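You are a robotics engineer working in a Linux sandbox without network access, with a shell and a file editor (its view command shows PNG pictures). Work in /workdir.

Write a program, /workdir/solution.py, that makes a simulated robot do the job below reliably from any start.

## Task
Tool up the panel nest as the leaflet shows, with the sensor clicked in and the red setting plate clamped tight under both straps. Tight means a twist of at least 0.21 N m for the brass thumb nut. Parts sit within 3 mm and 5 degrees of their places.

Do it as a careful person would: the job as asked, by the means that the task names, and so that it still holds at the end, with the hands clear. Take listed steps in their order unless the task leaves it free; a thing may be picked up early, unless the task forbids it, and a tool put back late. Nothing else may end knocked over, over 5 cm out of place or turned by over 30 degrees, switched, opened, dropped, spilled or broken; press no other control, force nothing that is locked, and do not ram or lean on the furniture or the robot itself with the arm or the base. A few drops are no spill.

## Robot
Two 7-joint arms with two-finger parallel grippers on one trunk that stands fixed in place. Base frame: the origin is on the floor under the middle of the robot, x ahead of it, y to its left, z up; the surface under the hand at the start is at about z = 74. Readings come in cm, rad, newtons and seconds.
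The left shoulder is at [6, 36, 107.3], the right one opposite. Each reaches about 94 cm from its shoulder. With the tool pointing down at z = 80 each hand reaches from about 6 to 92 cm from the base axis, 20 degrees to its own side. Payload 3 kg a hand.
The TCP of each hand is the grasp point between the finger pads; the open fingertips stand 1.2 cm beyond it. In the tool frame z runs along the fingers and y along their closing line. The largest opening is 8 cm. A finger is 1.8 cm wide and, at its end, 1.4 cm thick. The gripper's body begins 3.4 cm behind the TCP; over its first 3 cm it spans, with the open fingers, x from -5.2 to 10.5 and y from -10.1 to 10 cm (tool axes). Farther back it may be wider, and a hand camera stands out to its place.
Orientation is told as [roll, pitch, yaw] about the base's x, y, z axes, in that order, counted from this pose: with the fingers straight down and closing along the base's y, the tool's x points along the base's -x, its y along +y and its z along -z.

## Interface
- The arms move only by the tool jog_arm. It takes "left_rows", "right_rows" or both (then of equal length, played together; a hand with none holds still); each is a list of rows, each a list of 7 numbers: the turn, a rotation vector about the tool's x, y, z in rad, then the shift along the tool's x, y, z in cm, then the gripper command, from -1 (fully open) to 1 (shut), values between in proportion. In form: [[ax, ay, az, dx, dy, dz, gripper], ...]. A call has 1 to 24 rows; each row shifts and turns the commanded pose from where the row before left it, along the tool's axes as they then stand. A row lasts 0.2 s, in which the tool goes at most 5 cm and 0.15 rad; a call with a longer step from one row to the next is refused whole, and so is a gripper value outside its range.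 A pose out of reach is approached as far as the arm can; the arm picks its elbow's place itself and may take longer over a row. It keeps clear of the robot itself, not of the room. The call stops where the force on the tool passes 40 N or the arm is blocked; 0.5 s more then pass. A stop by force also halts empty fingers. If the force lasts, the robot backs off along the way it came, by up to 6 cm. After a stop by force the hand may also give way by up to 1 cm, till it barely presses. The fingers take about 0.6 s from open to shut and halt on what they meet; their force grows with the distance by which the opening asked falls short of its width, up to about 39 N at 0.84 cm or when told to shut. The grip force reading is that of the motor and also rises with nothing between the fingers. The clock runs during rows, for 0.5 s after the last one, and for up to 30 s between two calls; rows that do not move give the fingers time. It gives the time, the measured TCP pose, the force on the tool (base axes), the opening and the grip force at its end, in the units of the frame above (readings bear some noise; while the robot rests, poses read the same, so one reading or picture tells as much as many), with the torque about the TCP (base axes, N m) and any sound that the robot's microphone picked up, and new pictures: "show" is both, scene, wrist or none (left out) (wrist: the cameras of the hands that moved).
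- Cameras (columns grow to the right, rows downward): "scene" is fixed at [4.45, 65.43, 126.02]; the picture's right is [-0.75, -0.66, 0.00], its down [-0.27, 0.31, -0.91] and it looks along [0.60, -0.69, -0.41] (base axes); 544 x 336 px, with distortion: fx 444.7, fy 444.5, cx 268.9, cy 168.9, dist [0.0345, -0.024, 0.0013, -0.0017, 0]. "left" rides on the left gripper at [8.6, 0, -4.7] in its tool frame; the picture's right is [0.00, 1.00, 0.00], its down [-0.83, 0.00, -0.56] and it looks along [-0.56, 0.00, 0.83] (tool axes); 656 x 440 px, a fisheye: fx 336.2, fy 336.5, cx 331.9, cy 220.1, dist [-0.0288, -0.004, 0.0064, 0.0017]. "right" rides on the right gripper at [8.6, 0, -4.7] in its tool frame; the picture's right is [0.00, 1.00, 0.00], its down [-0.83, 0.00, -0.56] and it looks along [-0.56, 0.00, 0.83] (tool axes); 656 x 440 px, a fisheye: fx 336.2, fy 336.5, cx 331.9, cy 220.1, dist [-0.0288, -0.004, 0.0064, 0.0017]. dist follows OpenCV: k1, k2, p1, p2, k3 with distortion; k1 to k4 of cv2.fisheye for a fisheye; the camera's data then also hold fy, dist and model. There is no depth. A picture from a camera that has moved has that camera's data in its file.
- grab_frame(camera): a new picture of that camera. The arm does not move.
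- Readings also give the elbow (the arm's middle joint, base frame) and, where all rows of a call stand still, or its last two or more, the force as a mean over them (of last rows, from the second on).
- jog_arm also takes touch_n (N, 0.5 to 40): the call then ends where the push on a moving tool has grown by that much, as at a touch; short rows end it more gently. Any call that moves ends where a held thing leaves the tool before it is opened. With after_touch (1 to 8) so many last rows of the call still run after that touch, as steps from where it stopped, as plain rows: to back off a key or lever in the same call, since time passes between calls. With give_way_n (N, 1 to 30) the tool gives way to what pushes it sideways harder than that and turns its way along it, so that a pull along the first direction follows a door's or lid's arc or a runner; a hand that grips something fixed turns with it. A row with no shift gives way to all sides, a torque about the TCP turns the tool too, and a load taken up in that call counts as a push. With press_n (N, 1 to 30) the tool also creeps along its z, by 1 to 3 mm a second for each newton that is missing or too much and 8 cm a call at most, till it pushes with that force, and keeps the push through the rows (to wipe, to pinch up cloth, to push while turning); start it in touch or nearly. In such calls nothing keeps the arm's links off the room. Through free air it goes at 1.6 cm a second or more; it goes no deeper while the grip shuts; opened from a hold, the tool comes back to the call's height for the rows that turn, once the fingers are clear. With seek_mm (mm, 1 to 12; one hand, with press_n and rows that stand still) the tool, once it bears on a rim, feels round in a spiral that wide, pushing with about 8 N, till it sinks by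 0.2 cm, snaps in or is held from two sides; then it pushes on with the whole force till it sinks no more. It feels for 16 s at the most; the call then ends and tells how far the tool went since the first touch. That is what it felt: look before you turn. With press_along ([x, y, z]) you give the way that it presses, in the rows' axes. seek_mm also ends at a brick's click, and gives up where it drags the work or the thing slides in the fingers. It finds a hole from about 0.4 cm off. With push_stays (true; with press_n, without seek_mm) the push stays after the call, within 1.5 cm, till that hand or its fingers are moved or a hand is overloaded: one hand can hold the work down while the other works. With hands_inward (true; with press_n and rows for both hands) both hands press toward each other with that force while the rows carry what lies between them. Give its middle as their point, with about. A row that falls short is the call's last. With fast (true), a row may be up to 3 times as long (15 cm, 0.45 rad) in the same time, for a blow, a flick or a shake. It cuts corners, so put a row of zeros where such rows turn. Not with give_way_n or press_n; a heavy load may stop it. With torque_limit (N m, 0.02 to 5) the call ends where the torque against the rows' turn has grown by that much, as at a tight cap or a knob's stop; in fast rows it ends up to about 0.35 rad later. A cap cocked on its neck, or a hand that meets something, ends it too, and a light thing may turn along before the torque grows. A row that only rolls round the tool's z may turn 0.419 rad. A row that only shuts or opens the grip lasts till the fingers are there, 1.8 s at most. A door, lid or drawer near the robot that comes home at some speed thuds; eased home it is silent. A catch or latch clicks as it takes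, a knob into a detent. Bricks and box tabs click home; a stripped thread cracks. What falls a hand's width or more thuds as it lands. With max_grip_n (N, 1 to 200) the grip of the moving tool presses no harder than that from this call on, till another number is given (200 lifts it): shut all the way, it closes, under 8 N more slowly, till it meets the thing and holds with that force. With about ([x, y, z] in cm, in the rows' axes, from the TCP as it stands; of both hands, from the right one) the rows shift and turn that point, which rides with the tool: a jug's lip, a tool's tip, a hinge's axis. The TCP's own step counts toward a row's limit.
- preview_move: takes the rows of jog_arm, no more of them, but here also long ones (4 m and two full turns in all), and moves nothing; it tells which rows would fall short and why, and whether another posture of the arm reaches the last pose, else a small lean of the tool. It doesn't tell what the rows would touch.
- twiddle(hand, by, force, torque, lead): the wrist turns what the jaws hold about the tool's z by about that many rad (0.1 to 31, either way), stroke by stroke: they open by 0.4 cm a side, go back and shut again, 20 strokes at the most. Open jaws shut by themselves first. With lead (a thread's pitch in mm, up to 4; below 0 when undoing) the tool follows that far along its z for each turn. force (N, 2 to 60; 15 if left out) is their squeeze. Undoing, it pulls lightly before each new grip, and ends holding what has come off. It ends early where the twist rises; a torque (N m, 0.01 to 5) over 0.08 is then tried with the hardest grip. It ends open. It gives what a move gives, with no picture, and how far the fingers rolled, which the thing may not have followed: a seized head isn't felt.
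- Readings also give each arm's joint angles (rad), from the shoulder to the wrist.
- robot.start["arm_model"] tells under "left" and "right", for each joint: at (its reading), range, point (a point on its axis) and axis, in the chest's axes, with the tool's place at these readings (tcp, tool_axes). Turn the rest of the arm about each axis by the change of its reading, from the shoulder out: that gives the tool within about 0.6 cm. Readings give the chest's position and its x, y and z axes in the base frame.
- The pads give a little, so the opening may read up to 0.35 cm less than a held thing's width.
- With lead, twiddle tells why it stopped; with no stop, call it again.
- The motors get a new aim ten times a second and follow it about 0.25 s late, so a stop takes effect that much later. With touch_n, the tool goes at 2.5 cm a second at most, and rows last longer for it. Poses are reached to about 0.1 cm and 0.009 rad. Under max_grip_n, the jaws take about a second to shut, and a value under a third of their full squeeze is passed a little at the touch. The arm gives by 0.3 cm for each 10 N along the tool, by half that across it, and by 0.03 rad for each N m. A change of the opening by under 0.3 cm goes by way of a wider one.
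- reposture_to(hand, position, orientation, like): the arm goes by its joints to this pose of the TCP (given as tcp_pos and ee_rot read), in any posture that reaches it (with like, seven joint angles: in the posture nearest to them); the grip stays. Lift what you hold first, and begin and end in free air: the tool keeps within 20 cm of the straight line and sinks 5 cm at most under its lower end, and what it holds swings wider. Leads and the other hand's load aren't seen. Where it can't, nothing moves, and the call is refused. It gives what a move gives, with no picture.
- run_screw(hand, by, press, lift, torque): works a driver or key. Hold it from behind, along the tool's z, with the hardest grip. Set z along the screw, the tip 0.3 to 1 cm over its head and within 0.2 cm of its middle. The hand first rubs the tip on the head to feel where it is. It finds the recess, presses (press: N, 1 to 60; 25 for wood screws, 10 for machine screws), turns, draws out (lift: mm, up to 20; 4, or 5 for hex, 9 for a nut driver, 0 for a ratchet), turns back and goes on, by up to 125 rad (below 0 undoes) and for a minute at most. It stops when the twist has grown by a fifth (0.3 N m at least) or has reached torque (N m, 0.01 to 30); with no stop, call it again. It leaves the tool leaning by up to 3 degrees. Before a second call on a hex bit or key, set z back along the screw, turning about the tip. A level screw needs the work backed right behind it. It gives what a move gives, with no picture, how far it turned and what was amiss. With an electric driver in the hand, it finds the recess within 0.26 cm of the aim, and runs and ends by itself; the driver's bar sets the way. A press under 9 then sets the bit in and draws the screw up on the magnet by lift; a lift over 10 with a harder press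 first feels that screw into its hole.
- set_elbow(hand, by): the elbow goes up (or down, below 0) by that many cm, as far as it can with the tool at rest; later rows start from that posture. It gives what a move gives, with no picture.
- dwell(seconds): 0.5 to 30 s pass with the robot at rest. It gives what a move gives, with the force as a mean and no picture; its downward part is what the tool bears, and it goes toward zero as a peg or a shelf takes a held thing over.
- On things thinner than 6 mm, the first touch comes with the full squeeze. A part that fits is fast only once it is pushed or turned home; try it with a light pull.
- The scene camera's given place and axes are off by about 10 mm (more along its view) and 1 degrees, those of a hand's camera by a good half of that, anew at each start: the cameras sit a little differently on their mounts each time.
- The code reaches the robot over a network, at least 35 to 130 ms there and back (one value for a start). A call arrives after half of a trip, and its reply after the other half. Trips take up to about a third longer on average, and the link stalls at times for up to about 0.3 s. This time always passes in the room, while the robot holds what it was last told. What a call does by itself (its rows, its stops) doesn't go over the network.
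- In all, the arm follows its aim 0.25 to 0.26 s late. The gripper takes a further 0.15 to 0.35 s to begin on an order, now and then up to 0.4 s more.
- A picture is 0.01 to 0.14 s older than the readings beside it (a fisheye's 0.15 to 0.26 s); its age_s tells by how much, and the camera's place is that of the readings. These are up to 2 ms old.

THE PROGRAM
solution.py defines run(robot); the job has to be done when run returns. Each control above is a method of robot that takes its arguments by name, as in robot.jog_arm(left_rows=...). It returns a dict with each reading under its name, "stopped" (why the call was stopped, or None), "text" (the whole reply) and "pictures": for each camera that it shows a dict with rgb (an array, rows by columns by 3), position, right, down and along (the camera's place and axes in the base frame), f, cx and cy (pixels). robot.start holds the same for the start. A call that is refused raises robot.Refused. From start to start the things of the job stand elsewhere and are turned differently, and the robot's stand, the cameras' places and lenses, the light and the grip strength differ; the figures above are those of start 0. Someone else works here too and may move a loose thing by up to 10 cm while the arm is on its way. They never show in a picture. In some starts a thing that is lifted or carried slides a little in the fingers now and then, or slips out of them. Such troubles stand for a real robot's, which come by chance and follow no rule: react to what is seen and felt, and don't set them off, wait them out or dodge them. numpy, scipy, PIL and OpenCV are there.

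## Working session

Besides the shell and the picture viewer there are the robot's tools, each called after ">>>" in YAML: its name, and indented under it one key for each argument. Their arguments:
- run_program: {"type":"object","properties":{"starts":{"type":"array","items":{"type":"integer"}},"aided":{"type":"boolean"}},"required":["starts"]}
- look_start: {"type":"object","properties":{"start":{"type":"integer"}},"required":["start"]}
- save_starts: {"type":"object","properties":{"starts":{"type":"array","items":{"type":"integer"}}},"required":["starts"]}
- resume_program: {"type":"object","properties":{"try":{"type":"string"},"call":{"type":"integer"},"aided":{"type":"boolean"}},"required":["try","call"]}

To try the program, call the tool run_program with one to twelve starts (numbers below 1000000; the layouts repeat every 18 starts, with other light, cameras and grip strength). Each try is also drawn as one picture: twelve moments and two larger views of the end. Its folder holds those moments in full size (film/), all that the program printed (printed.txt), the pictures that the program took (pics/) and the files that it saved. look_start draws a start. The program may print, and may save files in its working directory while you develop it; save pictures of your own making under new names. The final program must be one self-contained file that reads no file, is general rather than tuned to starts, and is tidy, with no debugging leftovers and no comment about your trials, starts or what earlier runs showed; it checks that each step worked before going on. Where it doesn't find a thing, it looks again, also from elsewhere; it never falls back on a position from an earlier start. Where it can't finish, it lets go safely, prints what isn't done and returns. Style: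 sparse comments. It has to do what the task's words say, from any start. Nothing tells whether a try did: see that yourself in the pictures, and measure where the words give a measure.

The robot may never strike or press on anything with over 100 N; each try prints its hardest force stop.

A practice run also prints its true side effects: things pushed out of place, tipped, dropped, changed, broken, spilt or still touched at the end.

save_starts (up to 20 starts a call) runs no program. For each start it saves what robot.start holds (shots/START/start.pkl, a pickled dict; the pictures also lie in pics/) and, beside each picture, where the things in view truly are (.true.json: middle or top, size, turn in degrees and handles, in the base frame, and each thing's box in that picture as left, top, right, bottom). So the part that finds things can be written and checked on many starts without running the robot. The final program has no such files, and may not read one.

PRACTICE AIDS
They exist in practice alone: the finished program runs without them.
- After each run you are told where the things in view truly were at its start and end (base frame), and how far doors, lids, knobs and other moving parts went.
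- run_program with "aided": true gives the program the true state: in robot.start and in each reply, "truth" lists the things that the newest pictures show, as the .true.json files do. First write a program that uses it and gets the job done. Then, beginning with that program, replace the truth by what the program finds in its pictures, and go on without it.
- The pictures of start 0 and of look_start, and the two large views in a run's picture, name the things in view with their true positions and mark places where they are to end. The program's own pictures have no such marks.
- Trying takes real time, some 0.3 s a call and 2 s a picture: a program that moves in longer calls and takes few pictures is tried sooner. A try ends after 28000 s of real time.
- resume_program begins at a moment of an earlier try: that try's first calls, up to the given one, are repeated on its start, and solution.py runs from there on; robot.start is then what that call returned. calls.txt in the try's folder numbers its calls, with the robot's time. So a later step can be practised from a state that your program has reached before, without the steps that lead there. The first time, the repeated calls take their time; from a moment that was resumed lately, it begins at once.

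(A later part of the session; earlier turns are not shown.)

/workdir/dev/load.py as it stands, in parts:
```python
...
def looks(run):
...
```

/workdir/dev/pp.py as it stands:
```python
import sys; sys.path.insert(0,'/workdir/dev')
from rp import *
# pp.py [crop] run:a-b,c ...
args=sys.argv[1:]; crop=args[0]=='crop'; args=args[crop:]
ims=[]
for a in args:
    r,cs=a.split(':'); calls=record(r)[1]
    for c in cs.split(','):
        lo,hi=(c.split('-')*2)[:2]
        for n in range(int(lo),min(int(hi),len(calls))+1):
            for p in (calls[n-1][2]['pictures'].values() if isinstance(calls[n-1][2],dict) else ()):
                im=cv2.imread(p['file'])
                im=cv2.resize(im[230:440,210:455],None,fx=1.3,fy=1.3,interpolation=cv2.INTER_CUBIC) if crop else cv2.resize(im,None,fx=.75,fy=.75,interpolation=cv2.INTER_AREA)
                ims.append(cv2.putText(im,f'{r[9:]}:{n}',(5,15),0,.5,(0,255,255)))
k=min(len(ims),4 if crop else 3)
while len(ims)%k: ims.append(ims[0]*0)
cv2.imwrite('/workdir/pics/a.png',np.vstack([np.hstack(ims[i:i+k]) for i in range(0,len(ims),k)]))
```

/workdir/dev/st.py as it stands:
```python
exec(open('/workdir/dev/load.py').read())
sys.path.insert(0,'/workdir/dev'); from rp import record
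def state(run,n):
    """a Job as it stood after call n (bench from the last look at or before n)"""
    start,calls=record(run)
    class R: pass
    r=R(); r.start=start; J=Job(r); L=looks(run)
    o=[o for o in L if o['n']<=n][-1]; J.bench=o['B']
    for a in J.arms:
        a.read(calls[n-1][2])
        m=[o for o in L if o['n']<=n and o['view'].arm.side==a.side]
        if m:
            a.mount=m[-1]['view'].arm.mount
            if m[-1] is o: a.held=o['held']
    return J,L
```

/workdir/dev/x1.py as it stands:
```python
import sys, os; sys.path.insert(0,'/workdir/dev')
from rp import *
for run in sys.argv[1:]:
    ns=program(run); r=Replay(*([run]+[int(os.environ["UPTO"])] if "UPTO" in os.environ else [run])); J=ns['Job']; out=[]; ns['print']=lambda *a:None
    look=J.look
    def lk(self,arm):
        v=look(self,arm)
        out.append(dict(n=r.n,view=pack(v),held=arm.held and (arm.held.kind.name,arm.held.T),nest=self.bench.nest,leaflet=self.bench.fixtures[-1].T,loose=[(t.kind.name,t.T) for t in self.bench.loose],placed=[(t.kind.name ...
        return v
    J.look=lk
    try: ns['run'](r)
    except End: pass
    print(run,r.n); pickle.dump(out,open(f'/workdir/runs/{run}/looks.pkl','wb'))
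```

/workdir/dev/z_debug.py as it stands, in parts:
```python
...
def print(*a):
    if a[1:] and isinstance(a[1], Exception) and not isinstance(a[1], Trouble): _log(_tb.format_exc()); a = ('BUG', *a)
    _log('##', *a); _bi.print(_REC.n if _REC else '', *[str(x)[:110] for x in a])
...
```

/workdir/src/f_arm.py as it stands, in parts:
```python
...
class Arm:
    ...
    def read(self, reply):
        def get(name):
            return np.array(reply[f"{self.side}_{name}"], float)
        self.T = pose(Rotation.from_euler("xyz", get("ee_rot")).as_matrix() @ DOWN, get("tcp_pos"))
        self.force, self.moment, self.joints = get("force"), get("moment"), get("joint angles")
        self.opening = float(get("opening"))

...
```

View /workdir/pics/a.png

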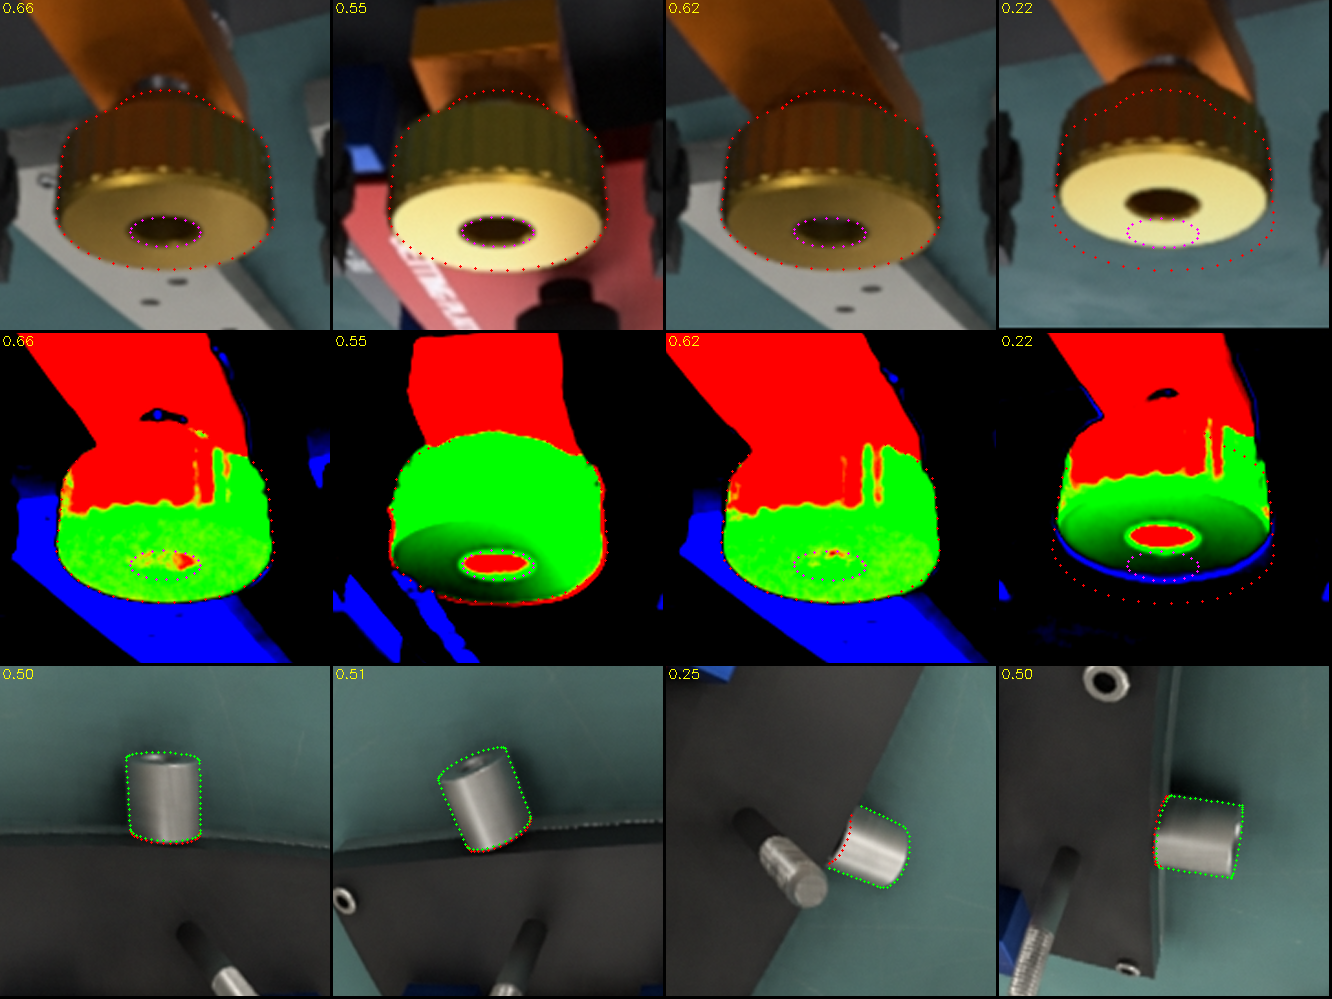

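```bash
cd /workdir && dev/lg 013_start29 424 590 | grep -v -E "^[0-9]+ [0-9]+s [LR] [0-9]+r \[|LOOK|^< inspect|^> taking" | cut -c1-200
```

```text
428 838s R 2r {'touch_n': 5} [57.26 -4.19 77.49] [0 0 1.61] F [0 0 0] Mz -0.01 o 3.18 
429 840s R 5r {'touch_n': 5} [57.19 -4.13 76.25] [0 0 1.62] F [0 0 1] Mz 0.0 o 3.18 
430 841s R 5r {'touch_n': 4} [57.19 -4.1 75.83] [0 -0.01 1.61] F [0 -1 0] Mz -0.02 o 3.18 
> see_held right
 held moved [0 0 0] [0 0 0] mid [0.05 0 -0.26] score 0.78
> seat right
## Setback: the clamp riser slipped out of the fingers
> recover the clamp riser slipped out of the fingers
> inspect [69.94 4.52 77.01] 12 16
> review
> inspect [69.41 3.39 77.01]
< taking (inf,None) 0s
< taking (inf,None) 0s
< taking (inf,None) 0s
< taking (inf,None) 0s
< taking (inf,None) 0s
< taking (inf,None) 0s
> make_room clamp riser[70.92 3.02 77.01] t90 s0.76 (v,v)
< taking (inf,None) 0s
< taking (inf,None) 0s
< taking (4.78,G(p[-0.99 0.46 1.03] y[0 -0.04 -1 ] z[1 0 0] w2.2 o3.4)) 5s
> pick right clamp riser[70.92 3.02 77.01] t90 s0.76 G(p[-0.99 0.46 1.03] y[0 -0.04 -1 ] z[1 0 0] w2.2 o3.4) (v,v)
## Setback: no free way for the right arm
> recover no free way for the right arm
> inspect [70.92 3.02 77.01]
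> inspect [70.92 3.02 77.01]
< taking (inf,None) 0s
< taking (inf,None) 0s
< taking (inf,None) 0s
< taking (inf,None) 0s
< taking (inf,None) 0s
< taking (inf,None) 0s
> make_room clamp riser[68.93 3.14 77.01] t90 s0.48 (v,v,v,v)
< taking (inf,None) 0s
< taking (inf,None) 0s
< taking (4.61,G(p[-0.99 -0.55 1.08] y[0 -0.05 -1 ] z[1 0 0] w2.2 o3.4)) 5s
> pick left clamp riser[68.93 3.14 77.01] t90 s0.48 G(p[-0.99 -0.55 1.08] y[0 -0.05 -1 ] z[1 0 0] w2.2 o3.4) (v,v,v,v)
463 918s L 2r {'touch_n': 5} [69.9 3.54 79.4 ] [-0.01 0 -1.58] F [0 -1 0] Mz -0.01 o 3.4 
464 919s L 5r {'touch_n': 5} [69.85 3.74 78.39] [0 0 -1.57] F [0 2 0] Mz 0.01 o 3.4 
465 921s L 5r {'touch_n': 4} [69.9 3.6 78.03] [0 0 -1.57] F [-1 0 1] Mz 0.01 o 3.4 
> see_held left
 held moved [0.04 0 -0.04] [0 36.2 0 ] mid [-0.41 -1.02 0.97] score 0.67
> put_down left
> see_held left
 held moved [0 0 0] [0 0 0] mid [-0.41 -1.02 0.97] score 0.52
474 935s L 13r {'touch_n': 4} [50.88 21.62 76.9 ] [0.01 0 -1.42] F [0 0 -1] Mz -0.01 o 2.09 
475 938s L 14r {'touch_n': 2} [50.95 21.48 76.02] [0.01 0 -1.42] F [0 0 0] Mz -0.02 o 2.09 stopped in row 13: TOUCH
> let_go left 3.80 [-0.02 0 4 ]
< make_room None 7s
> inspect [59.25 -18.33 76.08]
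479 947s L reposture_to {'position': [42.0, 50.0, 102.0], 'orientation': [0.0, 0.2, 0.0], 'like': [-0.0, -0.34, -0.33, 2.52, -0.18, 1.14, -0.21]} [42.02 50.01 102 ] [0 0.2 0 ] F [0 0 0] Mz -0.04 o 3.8
< taking (0.37,G(p[0 0 1.84] y[0.3 0.95 0 ] z[0 0 -1] w2.0 o3.2)) 1s
> pick right clamp riser[59.21 -18.39 76.08] t0 s0.74 G(p[0 0 1.84] y[0.3 0.95 0 ] z[0 0 -1] w2.0 o3.2) (v,v)
488 960s R 2r {'touch_n': 5} [59.26 -18.38 77.55] [0.01 0 -0.08] F [0 0 1] Mz -0.01 o 3.22 
489 962s R 6r {'touch_n': 5} [59.16 -18.34 76.2 ] [-0.01 0.01 -0.08] F [1 0 0] Mz 0.0 o 3.22 
490 964s R 4r {'touch_n': 4} [59.19 -18.39 75.92] [0 0 -0.08] F [0 1 0] Mz 0.01 o 3.22 
> see_held right
 held moved [0 0 0.05] [0 0 0] mid [0 0 -0.12] score 0.77
> seat right
> see_held right
 held moved [0 0 0] [0 0 0] mid [0 0 -0.12] score 0.82
498 976s R 3r {'touch_n': 5} [69.98 4.55 83.1 ] [0 0 1.27] F [0 0 -1] Mz 0.02 o 1.94 
499 978s R 10r {'touch_n': 3} [70.06 4.53 82.33] [0 0 1.26] F [-1 1 1] Mz 0.01 o 1.94 stopped in row 10: TOUCH
500 983s R 5r {'press_n': 8, 'seek_mm': 4} [70.03 4.49 77.89] [0 0 1.26] F [-1 0 0] Mz -0.02 o 1.94 went: [-0.03, -0.04, -4.43]|stopped in row 5: SANK
> let_go right 3.20 [0 0 4]
> inspect [50 20.92 75.05]
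> inspect [50 20.92 75.05]
## Setback: the clamp riser is no longer where it was
> recover the clamp riser is no longer where it was
> inspect [50 20.92 75.01] 12 16
> inspect [50 20.92 75.01] 25 25
> inspect [44.72 19.09 75.01] 16 20
> inspect [58.72 19.1 75.01] 16 20
> review
> inspect [50.08 20.76 75.01]
> inspect [50.08 20.76 75.01]
## Setback: the clamp riser is no longer where it was
> recover the clamp riser is no longer where it was
> inspect [50.08 20.76 75.01] 12 16
> inspect [50.08 20.76 75.01] 25 25
> inspect [44.81 20.71 75.01] 16 20
> review
> inspect [52.04 21.08 75.01]
> inspect [52.04 21.08 75.01]
## Setback: the clamp riser is no longer where it was
> recover the clamp riser is no longer where it was
> inspect [52.04 21.08 75.01] 12 16
> review
> inspect [50.05 20.61 75.01]
> inspect [50.05 20.61 75.01]
< taking (2.54,G(p[-0.75 0 1.74] y[0 1 0] z[0.71 0 -0.71] w2.0 o3.2)) 2s
< taking (1.77,G(p[-0.75 0 1.74] y[0 1 0] z[0.71 0 -0.71] w2.0 o3.2)) 1s
< taking (inf,None) 3s
> pick right clamp riser[50.04 20.63 75.01] t90 s0.51 G(p[-0.75 0 1.74] y[0 1 0] z[0.71 0 -0.71] w2.0 o3.2) (v,v,v,v)
585 1142s L reposture_to {'position': [42.0, 50.0, 102.0], 'orientation': [0.0, 0.2, 0.0], 'like': [-0.0, -0.34, -0.33, 2.52, -0.18, 1.14, -0.21]} [42.01 50.03 101.96] [0 0.2 0 ] F [-1 0 0] Mz 0.02 o 
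```

```bash
cd /workdir && for r in "386 393" "540 550" "568 577" "660 671"; do dev/lg 013_start17 $r | cut -c1-170; echo; done
```

```text
386 788s R 7r [41.71 -7.07 85.34] [0.79 1.22 -0.82] F [-1 0 0] Mz 0.01 o 1.88 
387 790s L 9r [41.06 16.1 87.82] [-1.29 -0.51 -0.08] F [0 0 0] Mz 0.02 o 1.82 
388 795s R 22r [42.03 -50.13 102.15] [0 0.21 0 ] F [0 0 0] Mz 0.0 o 1.88 
> see_held left
389 796s L 1r LOOK [41.05 16.08 87.83] [-1.29 -0.51 -0.08] F [0 0 0] Mz -0.02 o 1.82 
 held moved [0 0 0] [0 0 0] mid [0.1 0 0.87] score 0.04
> seat left
390 800s L 16r [61.95 -8.64 80.83] [0 0.01 -1.05] F [0 -1 0] Mz -0.07 o 1.82 
391 801s L 4r [62.13 -8.53 80.06] [0 0 -1.05] F [0 0 -1] Mz -0.02 o 1.82 
> see_held left
392 802s L 1r LOOK [62.14 -8.53 80.07] [0 0 -1.05] F [0 -1 -1] Mz 0.02 o 1.82 
 held moved [0.01 0 0.34] [0 -12.7 0 ] mid [0.1 0 1.21] score 0.35
393 805s L 12r [62.29 -8.41 80.06] [-0.01 0.21 -0.05] F [-1 0 -1] Mz 0.0 o 0.0 stopped in row 12: the held thing left the tool
## Setback: the lifter shoe slipped out of the fingers
> recover the lifter shoe slipped out of the fingers

540 1097s R 1r LOOK [52.13 5.98 82.67] [0 0 -0.5] F [0 0 1] Mz -0.01 o 2.89 
< inspect (v,v) 5s
> taking right corner locator[48.13 0.6 74.97] t90 s0.80 f
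< taking (inf,None) 1s
> taking left corner locator[48.13 0.6 74.97] t90 s0.80 f
< taking (inf,None) 0s
> taking right corner locator[48.13 0.6 74.97] t90 s0.80 f
< taking (1.03,G(p[-2.21 0.6 1.05] y[0 -1 0] z[1 0 0] w1.2 o2.4)) 1s
> pick right corner locator[48.13 0.6 74.97] t90 s0.80 G(p[-2.21 0.6 1.05] y[0 -1 0] z[1 0 0] w1.2 o2.4) (v,v)
541 1106s R 6r [48.05 0.16 80.3 ] [0 -0.01 -0.06] F [0 0 0] Mz 0.02 o 2.89 
542 1108s R 3r [48.05 0.17 80.3 ] [0 -0.01 -0.06] F [0 0 0] Mz 0.01 o 2.41 
543 1109s R 2r [48.09 0.01 78.78] [0 0.01 -0.05] F [0 -1 0] Mz -0.01 o 2.41 
544 1110s R 1r LOOK [48.08 0.03 78.76] [0 0 -0.05] F [0 0 0] Mz 0.02 o 2.41 
545 1111s R 2r {'touch_n': 5} [48 0.21 78.3 ] [0 0.01 -0.07] F [0 0 -1] Mz 0.03 o 2.41 
546 1112s R 3r {'touch_n': 5} [48.06 0.07 77.67] [0 -0.01 -0.07] F [-1 0 0] Mz -0.01 o 2.41 
547 1113s R 4r {'touch_n': 4} [48.04 0.18 77.33] [0 0.01 -0.07] F [0 1 0] Mz 0.02 o 2.41 
548 1115s R 3r [48.04 0.18 77.35] [0 0.01 -0.07] F [0 0 1] Mz -0.01 o 1.12 
549 1116s R 3r [48.04 0.18 77.35] [0 0.01 -0.07] F [0 0 0] Mz -0.05 o 1.12 
550 1118s R 5r [48.11 0.16 81.46] [0 0.01 -0.07] F [1 0 0] Mz 0.01 o 0.0 stopped in row 5: the held thing left the tool
## Setback: the corner locator slipped out of the fingers
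> recover the corner locator slipped out of the fingers

568 1150s R 1r LOOK [48.88 -0.35 78.86] [-0.01 0.01 0.2 ] F [0 1 1] Mz 0.01 o 2.39 
569 1151s R 2r {'touch_n': 5} [48.97 -0.31 78.39] [0 0 0.19] F [0 0 0] Mz -0.01 o 2.39 
570 1152s R 1r {'touch_n': 5} [48.92 -0.45 78.3 ] [0.01 0 0.19] F [0 0 -1] Mz -0.02 o 2.39 
571 1153s R 3r {'touch_n': 5} [48.94 -0.5 77.61] [-0.01 0.01 0.18] F [-1 0 0] Mz 0.01 o 2.39 
572 1154s R 3r {'touch_n': 4} [48.83 -0.36 77.39] [0.01 0 0.18] F [-1 0 -1] Mz 0.0 o 2.39 
573 1156s R 3r [48.82 -0.35 77.38] [0.01 0 0.19] F [0 0 0] Mz 0.01 o 1.12 
574 1157s R 3r [48.83 -0.35 77.38] [0.01 0 0.19] F [0 -1 0] Mz 0.01 o 1.12 
575 1158s R 5r [48.79 -0.48 81.4 ] [0.01 0 0.19] F [0 0 -1] Mz 0.01 o 1.12 
> see_held right
576 1159s R 1r LOOK [48.78 -0.46 81.38] [0.01 0 0.19] F [1 0 -1] Mz 0.03 o 1.12 
 held moved [-0.2 0 0.14] [0 -6.7 0 ] mid [-0.33 0.45 2.55] score 0.64
> hand_over right
577 1162s R 22r [46.79 -0.51 82.99] [0.24 0.14 -0.38] F [0 0 1] Mz -0.01 o 0.0 stopped in row 9: the held thing left the tool
## Setback: the corner locator slipped out of the fingers
> recover the corner locator slipped out of the fingers

660 1311s L 6r [60.8 41.29 83.28] [0 -0.01 -1.57] F [1 1 0] Mz 0.01 o 4.21 
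661 1312s L 1r LOOK [60.79 41.29 83.28] [0 -0.01 -1.57] F [0 -1 0] Mz 0.0 o 4.21 
< inspect (v,v) 1s
> taking left corner locator[54.21 42.31 75.53] t28 s0.77 f
< taking (0.77,G(p[0.31 -0.3 2.14] y[0 -1 0] z[0.2 0 -0.98] w3.0 o4.2)) 0s
> pick left corner locator[54.21 42.31 75.53] t28 s0.77 G(p[0.31 -0.3 2.14] y[0 -1 0] z[0.2 0 -0.98] w3.0 o4.2) (v,v)
662 1316s L 14r [53.41 41.12 80.81] [0.34 -0.15 -0.33] F [-1 0 -1] Mz 0.02 o 4.21 
663 1317s L 3r [53.41 41.13 80.82] [0.34 -0.15 -0.33] F [0 -1 0] Mz -0.01 o 4.21 
664 1318s L 2r [53.44 41.56 79.42] [0.34 -0.16 -0.33] F [0 0 0] Mz -0.01 o 4.21 
665 1319s L 1r LOOK [53.44 41.56 79.45] [0.34 -0.16 -0.33] F [0 0 -1] Mz 0.01 o 4.21 
666 1320s L 2r {'touch_n': 5} [53.45 41.84 78.9 ] [0.34 -0.15 -0.33] F [0 -1 0] Mz 0.03 o 4.21 
667 1322s L 8r {'touch_n': 5} [53.72 42.51 77.02] [0.34 -0.15 -0.33] F [-1 0 1] Mz 0.0 o 4.21 
668 1323s L 4r {'touch_n': 4} [53.87 42.48 76.68] [0.34 -0.15 -0.33] F [0 0 1] Mz -0.01 o 4.21 
669 1325s L 3r [53.81 42.59 76.69] [0.34 -0.15 -0.33] F [0 0 3] Mz -0.02 o 2.92 
670 1326s L 3r [53.82 42.58 76.69] [0.34 -0.15 -0.33] F [0 1 3] Mz 0.0 o 2.92 
671 1328s L 5r [53.82 42.47 80.64] [0.34 -0.15 -0.33] F [0 -1 0] Mz 0.01 o 0.0 stopped in row 5: the held thing left the tool
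## Setback: the corner locator slipped out of the fingers
> recover the corner locator slipped out of the fingers
```

```bash
cd /workdir && dev/lg 013_start17 362 386 | cut -c1-170; python dev/pp.py crop 013_start17:366-392 013_start29:449,462,469,473;  (UPTO=590 timeout 560 python dev/x1.py 013_start29 & UPTO=600 timeout 560 python dev/x1.py 013_start7; wait)
```

```text
362 745s R 2r [37.6 35.76 78.42] [0 -0.2 -0.04] F [0 0 0] Mz 0.01 o 1.97 
363 746s R 1r LOOK [37.54 35.77 78.4 ] [0 -0.2 -0.04] F [0 -1 0] Mz -0.01 o 1.97 
364 747s R 2r {'touch_n': 5} [37.51 35.69 77.85] [0 -0.2 -0.04] F [0 0 0] Mz 0.01 o 1.97 
365 748s R 4r {'touch_n': 5} [37.57 35.72 77 ] [0 -0.2 -0.04] F [0 1 1] Mz -0.01 o 1.97 
366 749s R 4r {'touch_n': 4} [37.56 35.67 76.74] [0 -0.2 -0.04] F [0 0 0] Mz 0.01 o 1.97 
367 751s R 3r [37.56 35.67 76.76] [0 -0.2 -0.04] F [0 1 0] Mz 0.01 o 0.72 
368 752s R 3r [37.56 35.67 76.76] [0 -0.2 -0.04] F [0 1 0] Mz -0.02 o 0.72 
369 754s R 5r [37.65 35.57 80.56] [0 -0.2 -0.04] F [-1 0 0] Mz 0.02 o 0.72 
> see_held right
370 754s R 1r LOOK [37.63 35.58 80.56] [0 -0.2 -0.04] F [-1 -1 -1] Mz -0.01 o 0.72 
 held moved [0.41 0 -0.35] [0 17.6 0 ] mid [0.78 0 1.84] score 0.47
> hand_over right
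371 760s R 21r [42.04 -49.97 102.01] [0 0.2 0 ] F [1 1 -1] Mz 0.0 o 0.72 
372 765s R 22r [42.1 -1.33 84.01] [0.79 1.22 -0.82] F [0 0 0] Mz -0.01 o 0.72 
> see_held right
373 766s R 1r LOOK [42.1 -1.35 84 ] [0.79 1.22 -0.82] F [1 0 0] Mz -0.01 o 0.72 
 held moved [0.09 0 -0.02] [0 0 0] mid [0.87 0 1.82] score 0.42
374 770s L 16r [41.16 15.92 87.9 ] [-1.29 -0.5 -0.07] F [0 -1 1] Mz 0.01 o 2.91 
375 771s L 3r [41.15 15.93 87.9 ] [-1.29 -0.5 -0.07] F [0 -1 0] Mz -0.01 o 2.91 
376 773s L 8r [41.79 4.83 85.4 ] [-1.29 -0.51 -0.08] F [1 1 0] Mz -0.01 o 2.91 
377 774s L 1r LOOK [41.78 4.85 85.4 ] [-1.29 -0.51 -0.08] F [1 0 0] Mz 0.03 o 2.91 
> see_held right (v)
378 775s R 1r LOOK [42.12 -1.35 83.99] [0.79 1.22 -0.82] F [0 0 1] Mz 0.01 o 0.72 
 held moved [0.02 0 -0.05] [0 32.9 0 ] mid [0.89 0 1.77] score 0.33
379 777s L 7r {'touch_n': 5} [41.5 2.52 86.31] [-0.67 -0.42 -0.23] F [-1 0 0] Mz 0.0 o 2.91 
380 778s L 1r {'touch_n': 5} [41.56 2.51 86.51] [-0.67 -0.43 -0.22] F [0 0 0] Mz -0.01 o 2.91 
381 780s L 7r {'touch_n': 5} [41.73 1.37 85.28] [-0.68 -0.42 -0.22] F [0 0 0] Mz 0.03 o 2.91 
382 782s L 5r {'touch_n': 4} [41.93 1.05 85 ] [-0.66 -0.42 -0.22] F [1 2 -2] Mz 0.0 o 2.91 
383 783s L 3r [42.01 1.25 84.99] [-0.66 -0.42 -0.22] F [2 4 0] Mz 0.01 o 1.83 
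384 784s L 3r [42.01 1.25 84.99] [-0.66 -0.42 -0.22] F [3 4 0] Mz 0.03 o 1.82 
> let_go right 1.92 [-0.38 -5.81 1.45]
385 786s R 3r [42.11 -1.37 83.96] [0.79 1.22 -0.82] F [0 0 -1] Mz 0.02 o 1.89 
386 788s R 7r [41.71 -7.07 85.34] [0.79 1.22 -0.82] F [-1 0 0] Mz 0.01 o 1.88 
013_start7 600
013_start29 590
```

View /workdir/pics/a.png

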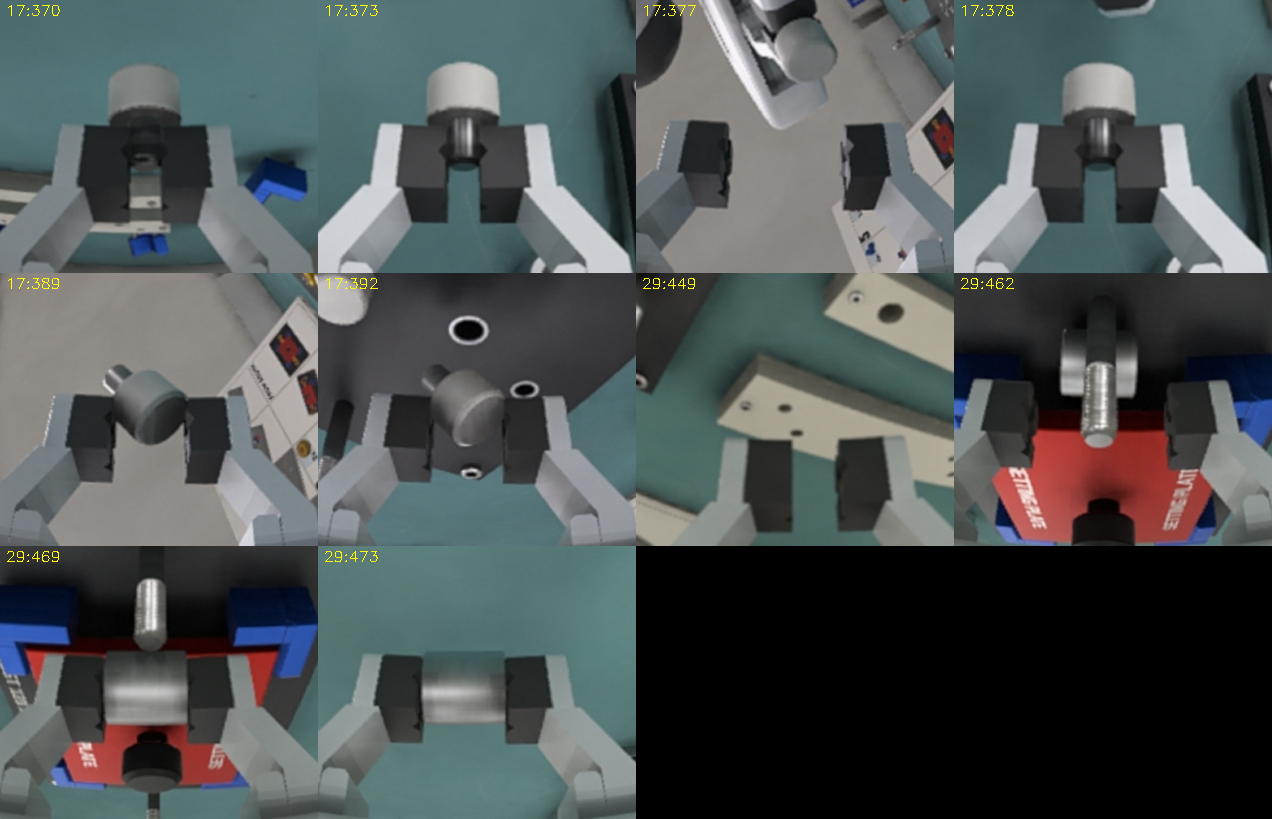

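```bash
cd /workdir && (timeout 570 python dev/x1.py 013_start17 & timeout 570 python dev/x1.py 013_start12; wait); ls runs/*/looks.pkl; cat truth.py; cat > /tmp/a.py <<'E'
exec(open('/workdir/dev/st.py').read())
o=[o for o in looks('013_start17') if o['n']==373][0]; print(o['truth'])
E
python /tmp/a.py | cut -c1-900
```

```text
013_start12 733
013_start17 1016
runs/008_start0/looks.pkl
runs/008_start1/looks.pkl
runs/008_start2/looks.pkl
runs/008_start3/looks.pkl
runs/009_start0/looks.pkl
runs/009_start11/looks.pkl
runs/009_start13/looks.pkl
runs/009_start15/looks.pkl
runs/009_start16/looks.pkl
runs/009_start4/looks.pkl
runs/012_start5/looks.pkl
runs/012_start6/looks.pkl
runs/012_start7/looks.pkl
runs/013_start12/looks.pkl
runs/013_start14/looks.pkl
runs/013_start17/looks.pkl
runs/013_start20/looks.pkl
runs/013_start29/looks.pkl
runs/013_start7/looks.pkl
import json,glob
def truth(s):
    out={}
    for c in ['scene','left','right']:
        for t in json.load(open(f'shots/{s}/pics/000_{c}.true.json'))['things']:
            out[(t['name'],tuple(t.get('centre',t.get('top',[]))))]=t
    return [out[k] for k in sorted(out)]
[{'name': 'lifter shoe', 'centre': [58.0, -8.4, 76.0], 'size': [1.7, 1.7, 2.3], 'yaw': 139.0, 'tilt': 0, 'foot_top_z': [74.9, 77.2]}, {'name': 'corner locator', 'centre': [71.5, 21.0, 75.4], 'size': [3.0, 3.0, 3.0], 'yaw': 92.0, 'tilt': 28, 'foot_top_z': [73.1, 77.8]}, {'name': 'lifter shoe', 'centre': [58.0, -1.6, 76.0], 'size': [1.7, 1.7, 2.3], 'yaw': -62.0, 'tilt': 0, 'foot_top_z': [74.9, 77.2]}, {'name': 'corner locator', 'centre': [73.2, 33.8, 75.4], 'size': [3.0, 3.0, 3.0], 'yaw': -22.0, 'tilt': 28, 'foot_top_z': [73.1, 77.8]}, {'name': 'lifter shoe', 'centre': [62.0, -1.6, 76.0], 'size': [1.7, 1.7, 2.3], 'yaw': 150.0, 'tilt': 0, 'foot_top_z': [74.9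, 77.2]}, {'name': 'corner locator', 'centre': [54.9, 42.7, 75.4], 'size': [3.0, 3.0, 3.0], 'yaw': 157.0, 'tilt': 28, 'foot_top_z': [73.1, 77.8]}, {'name': 'lifter shoe', 'centre': [42.1, 0.3, 83.9], 'size': [1.7, 1.7, 2.3], 'yaw': 0.0, 
```

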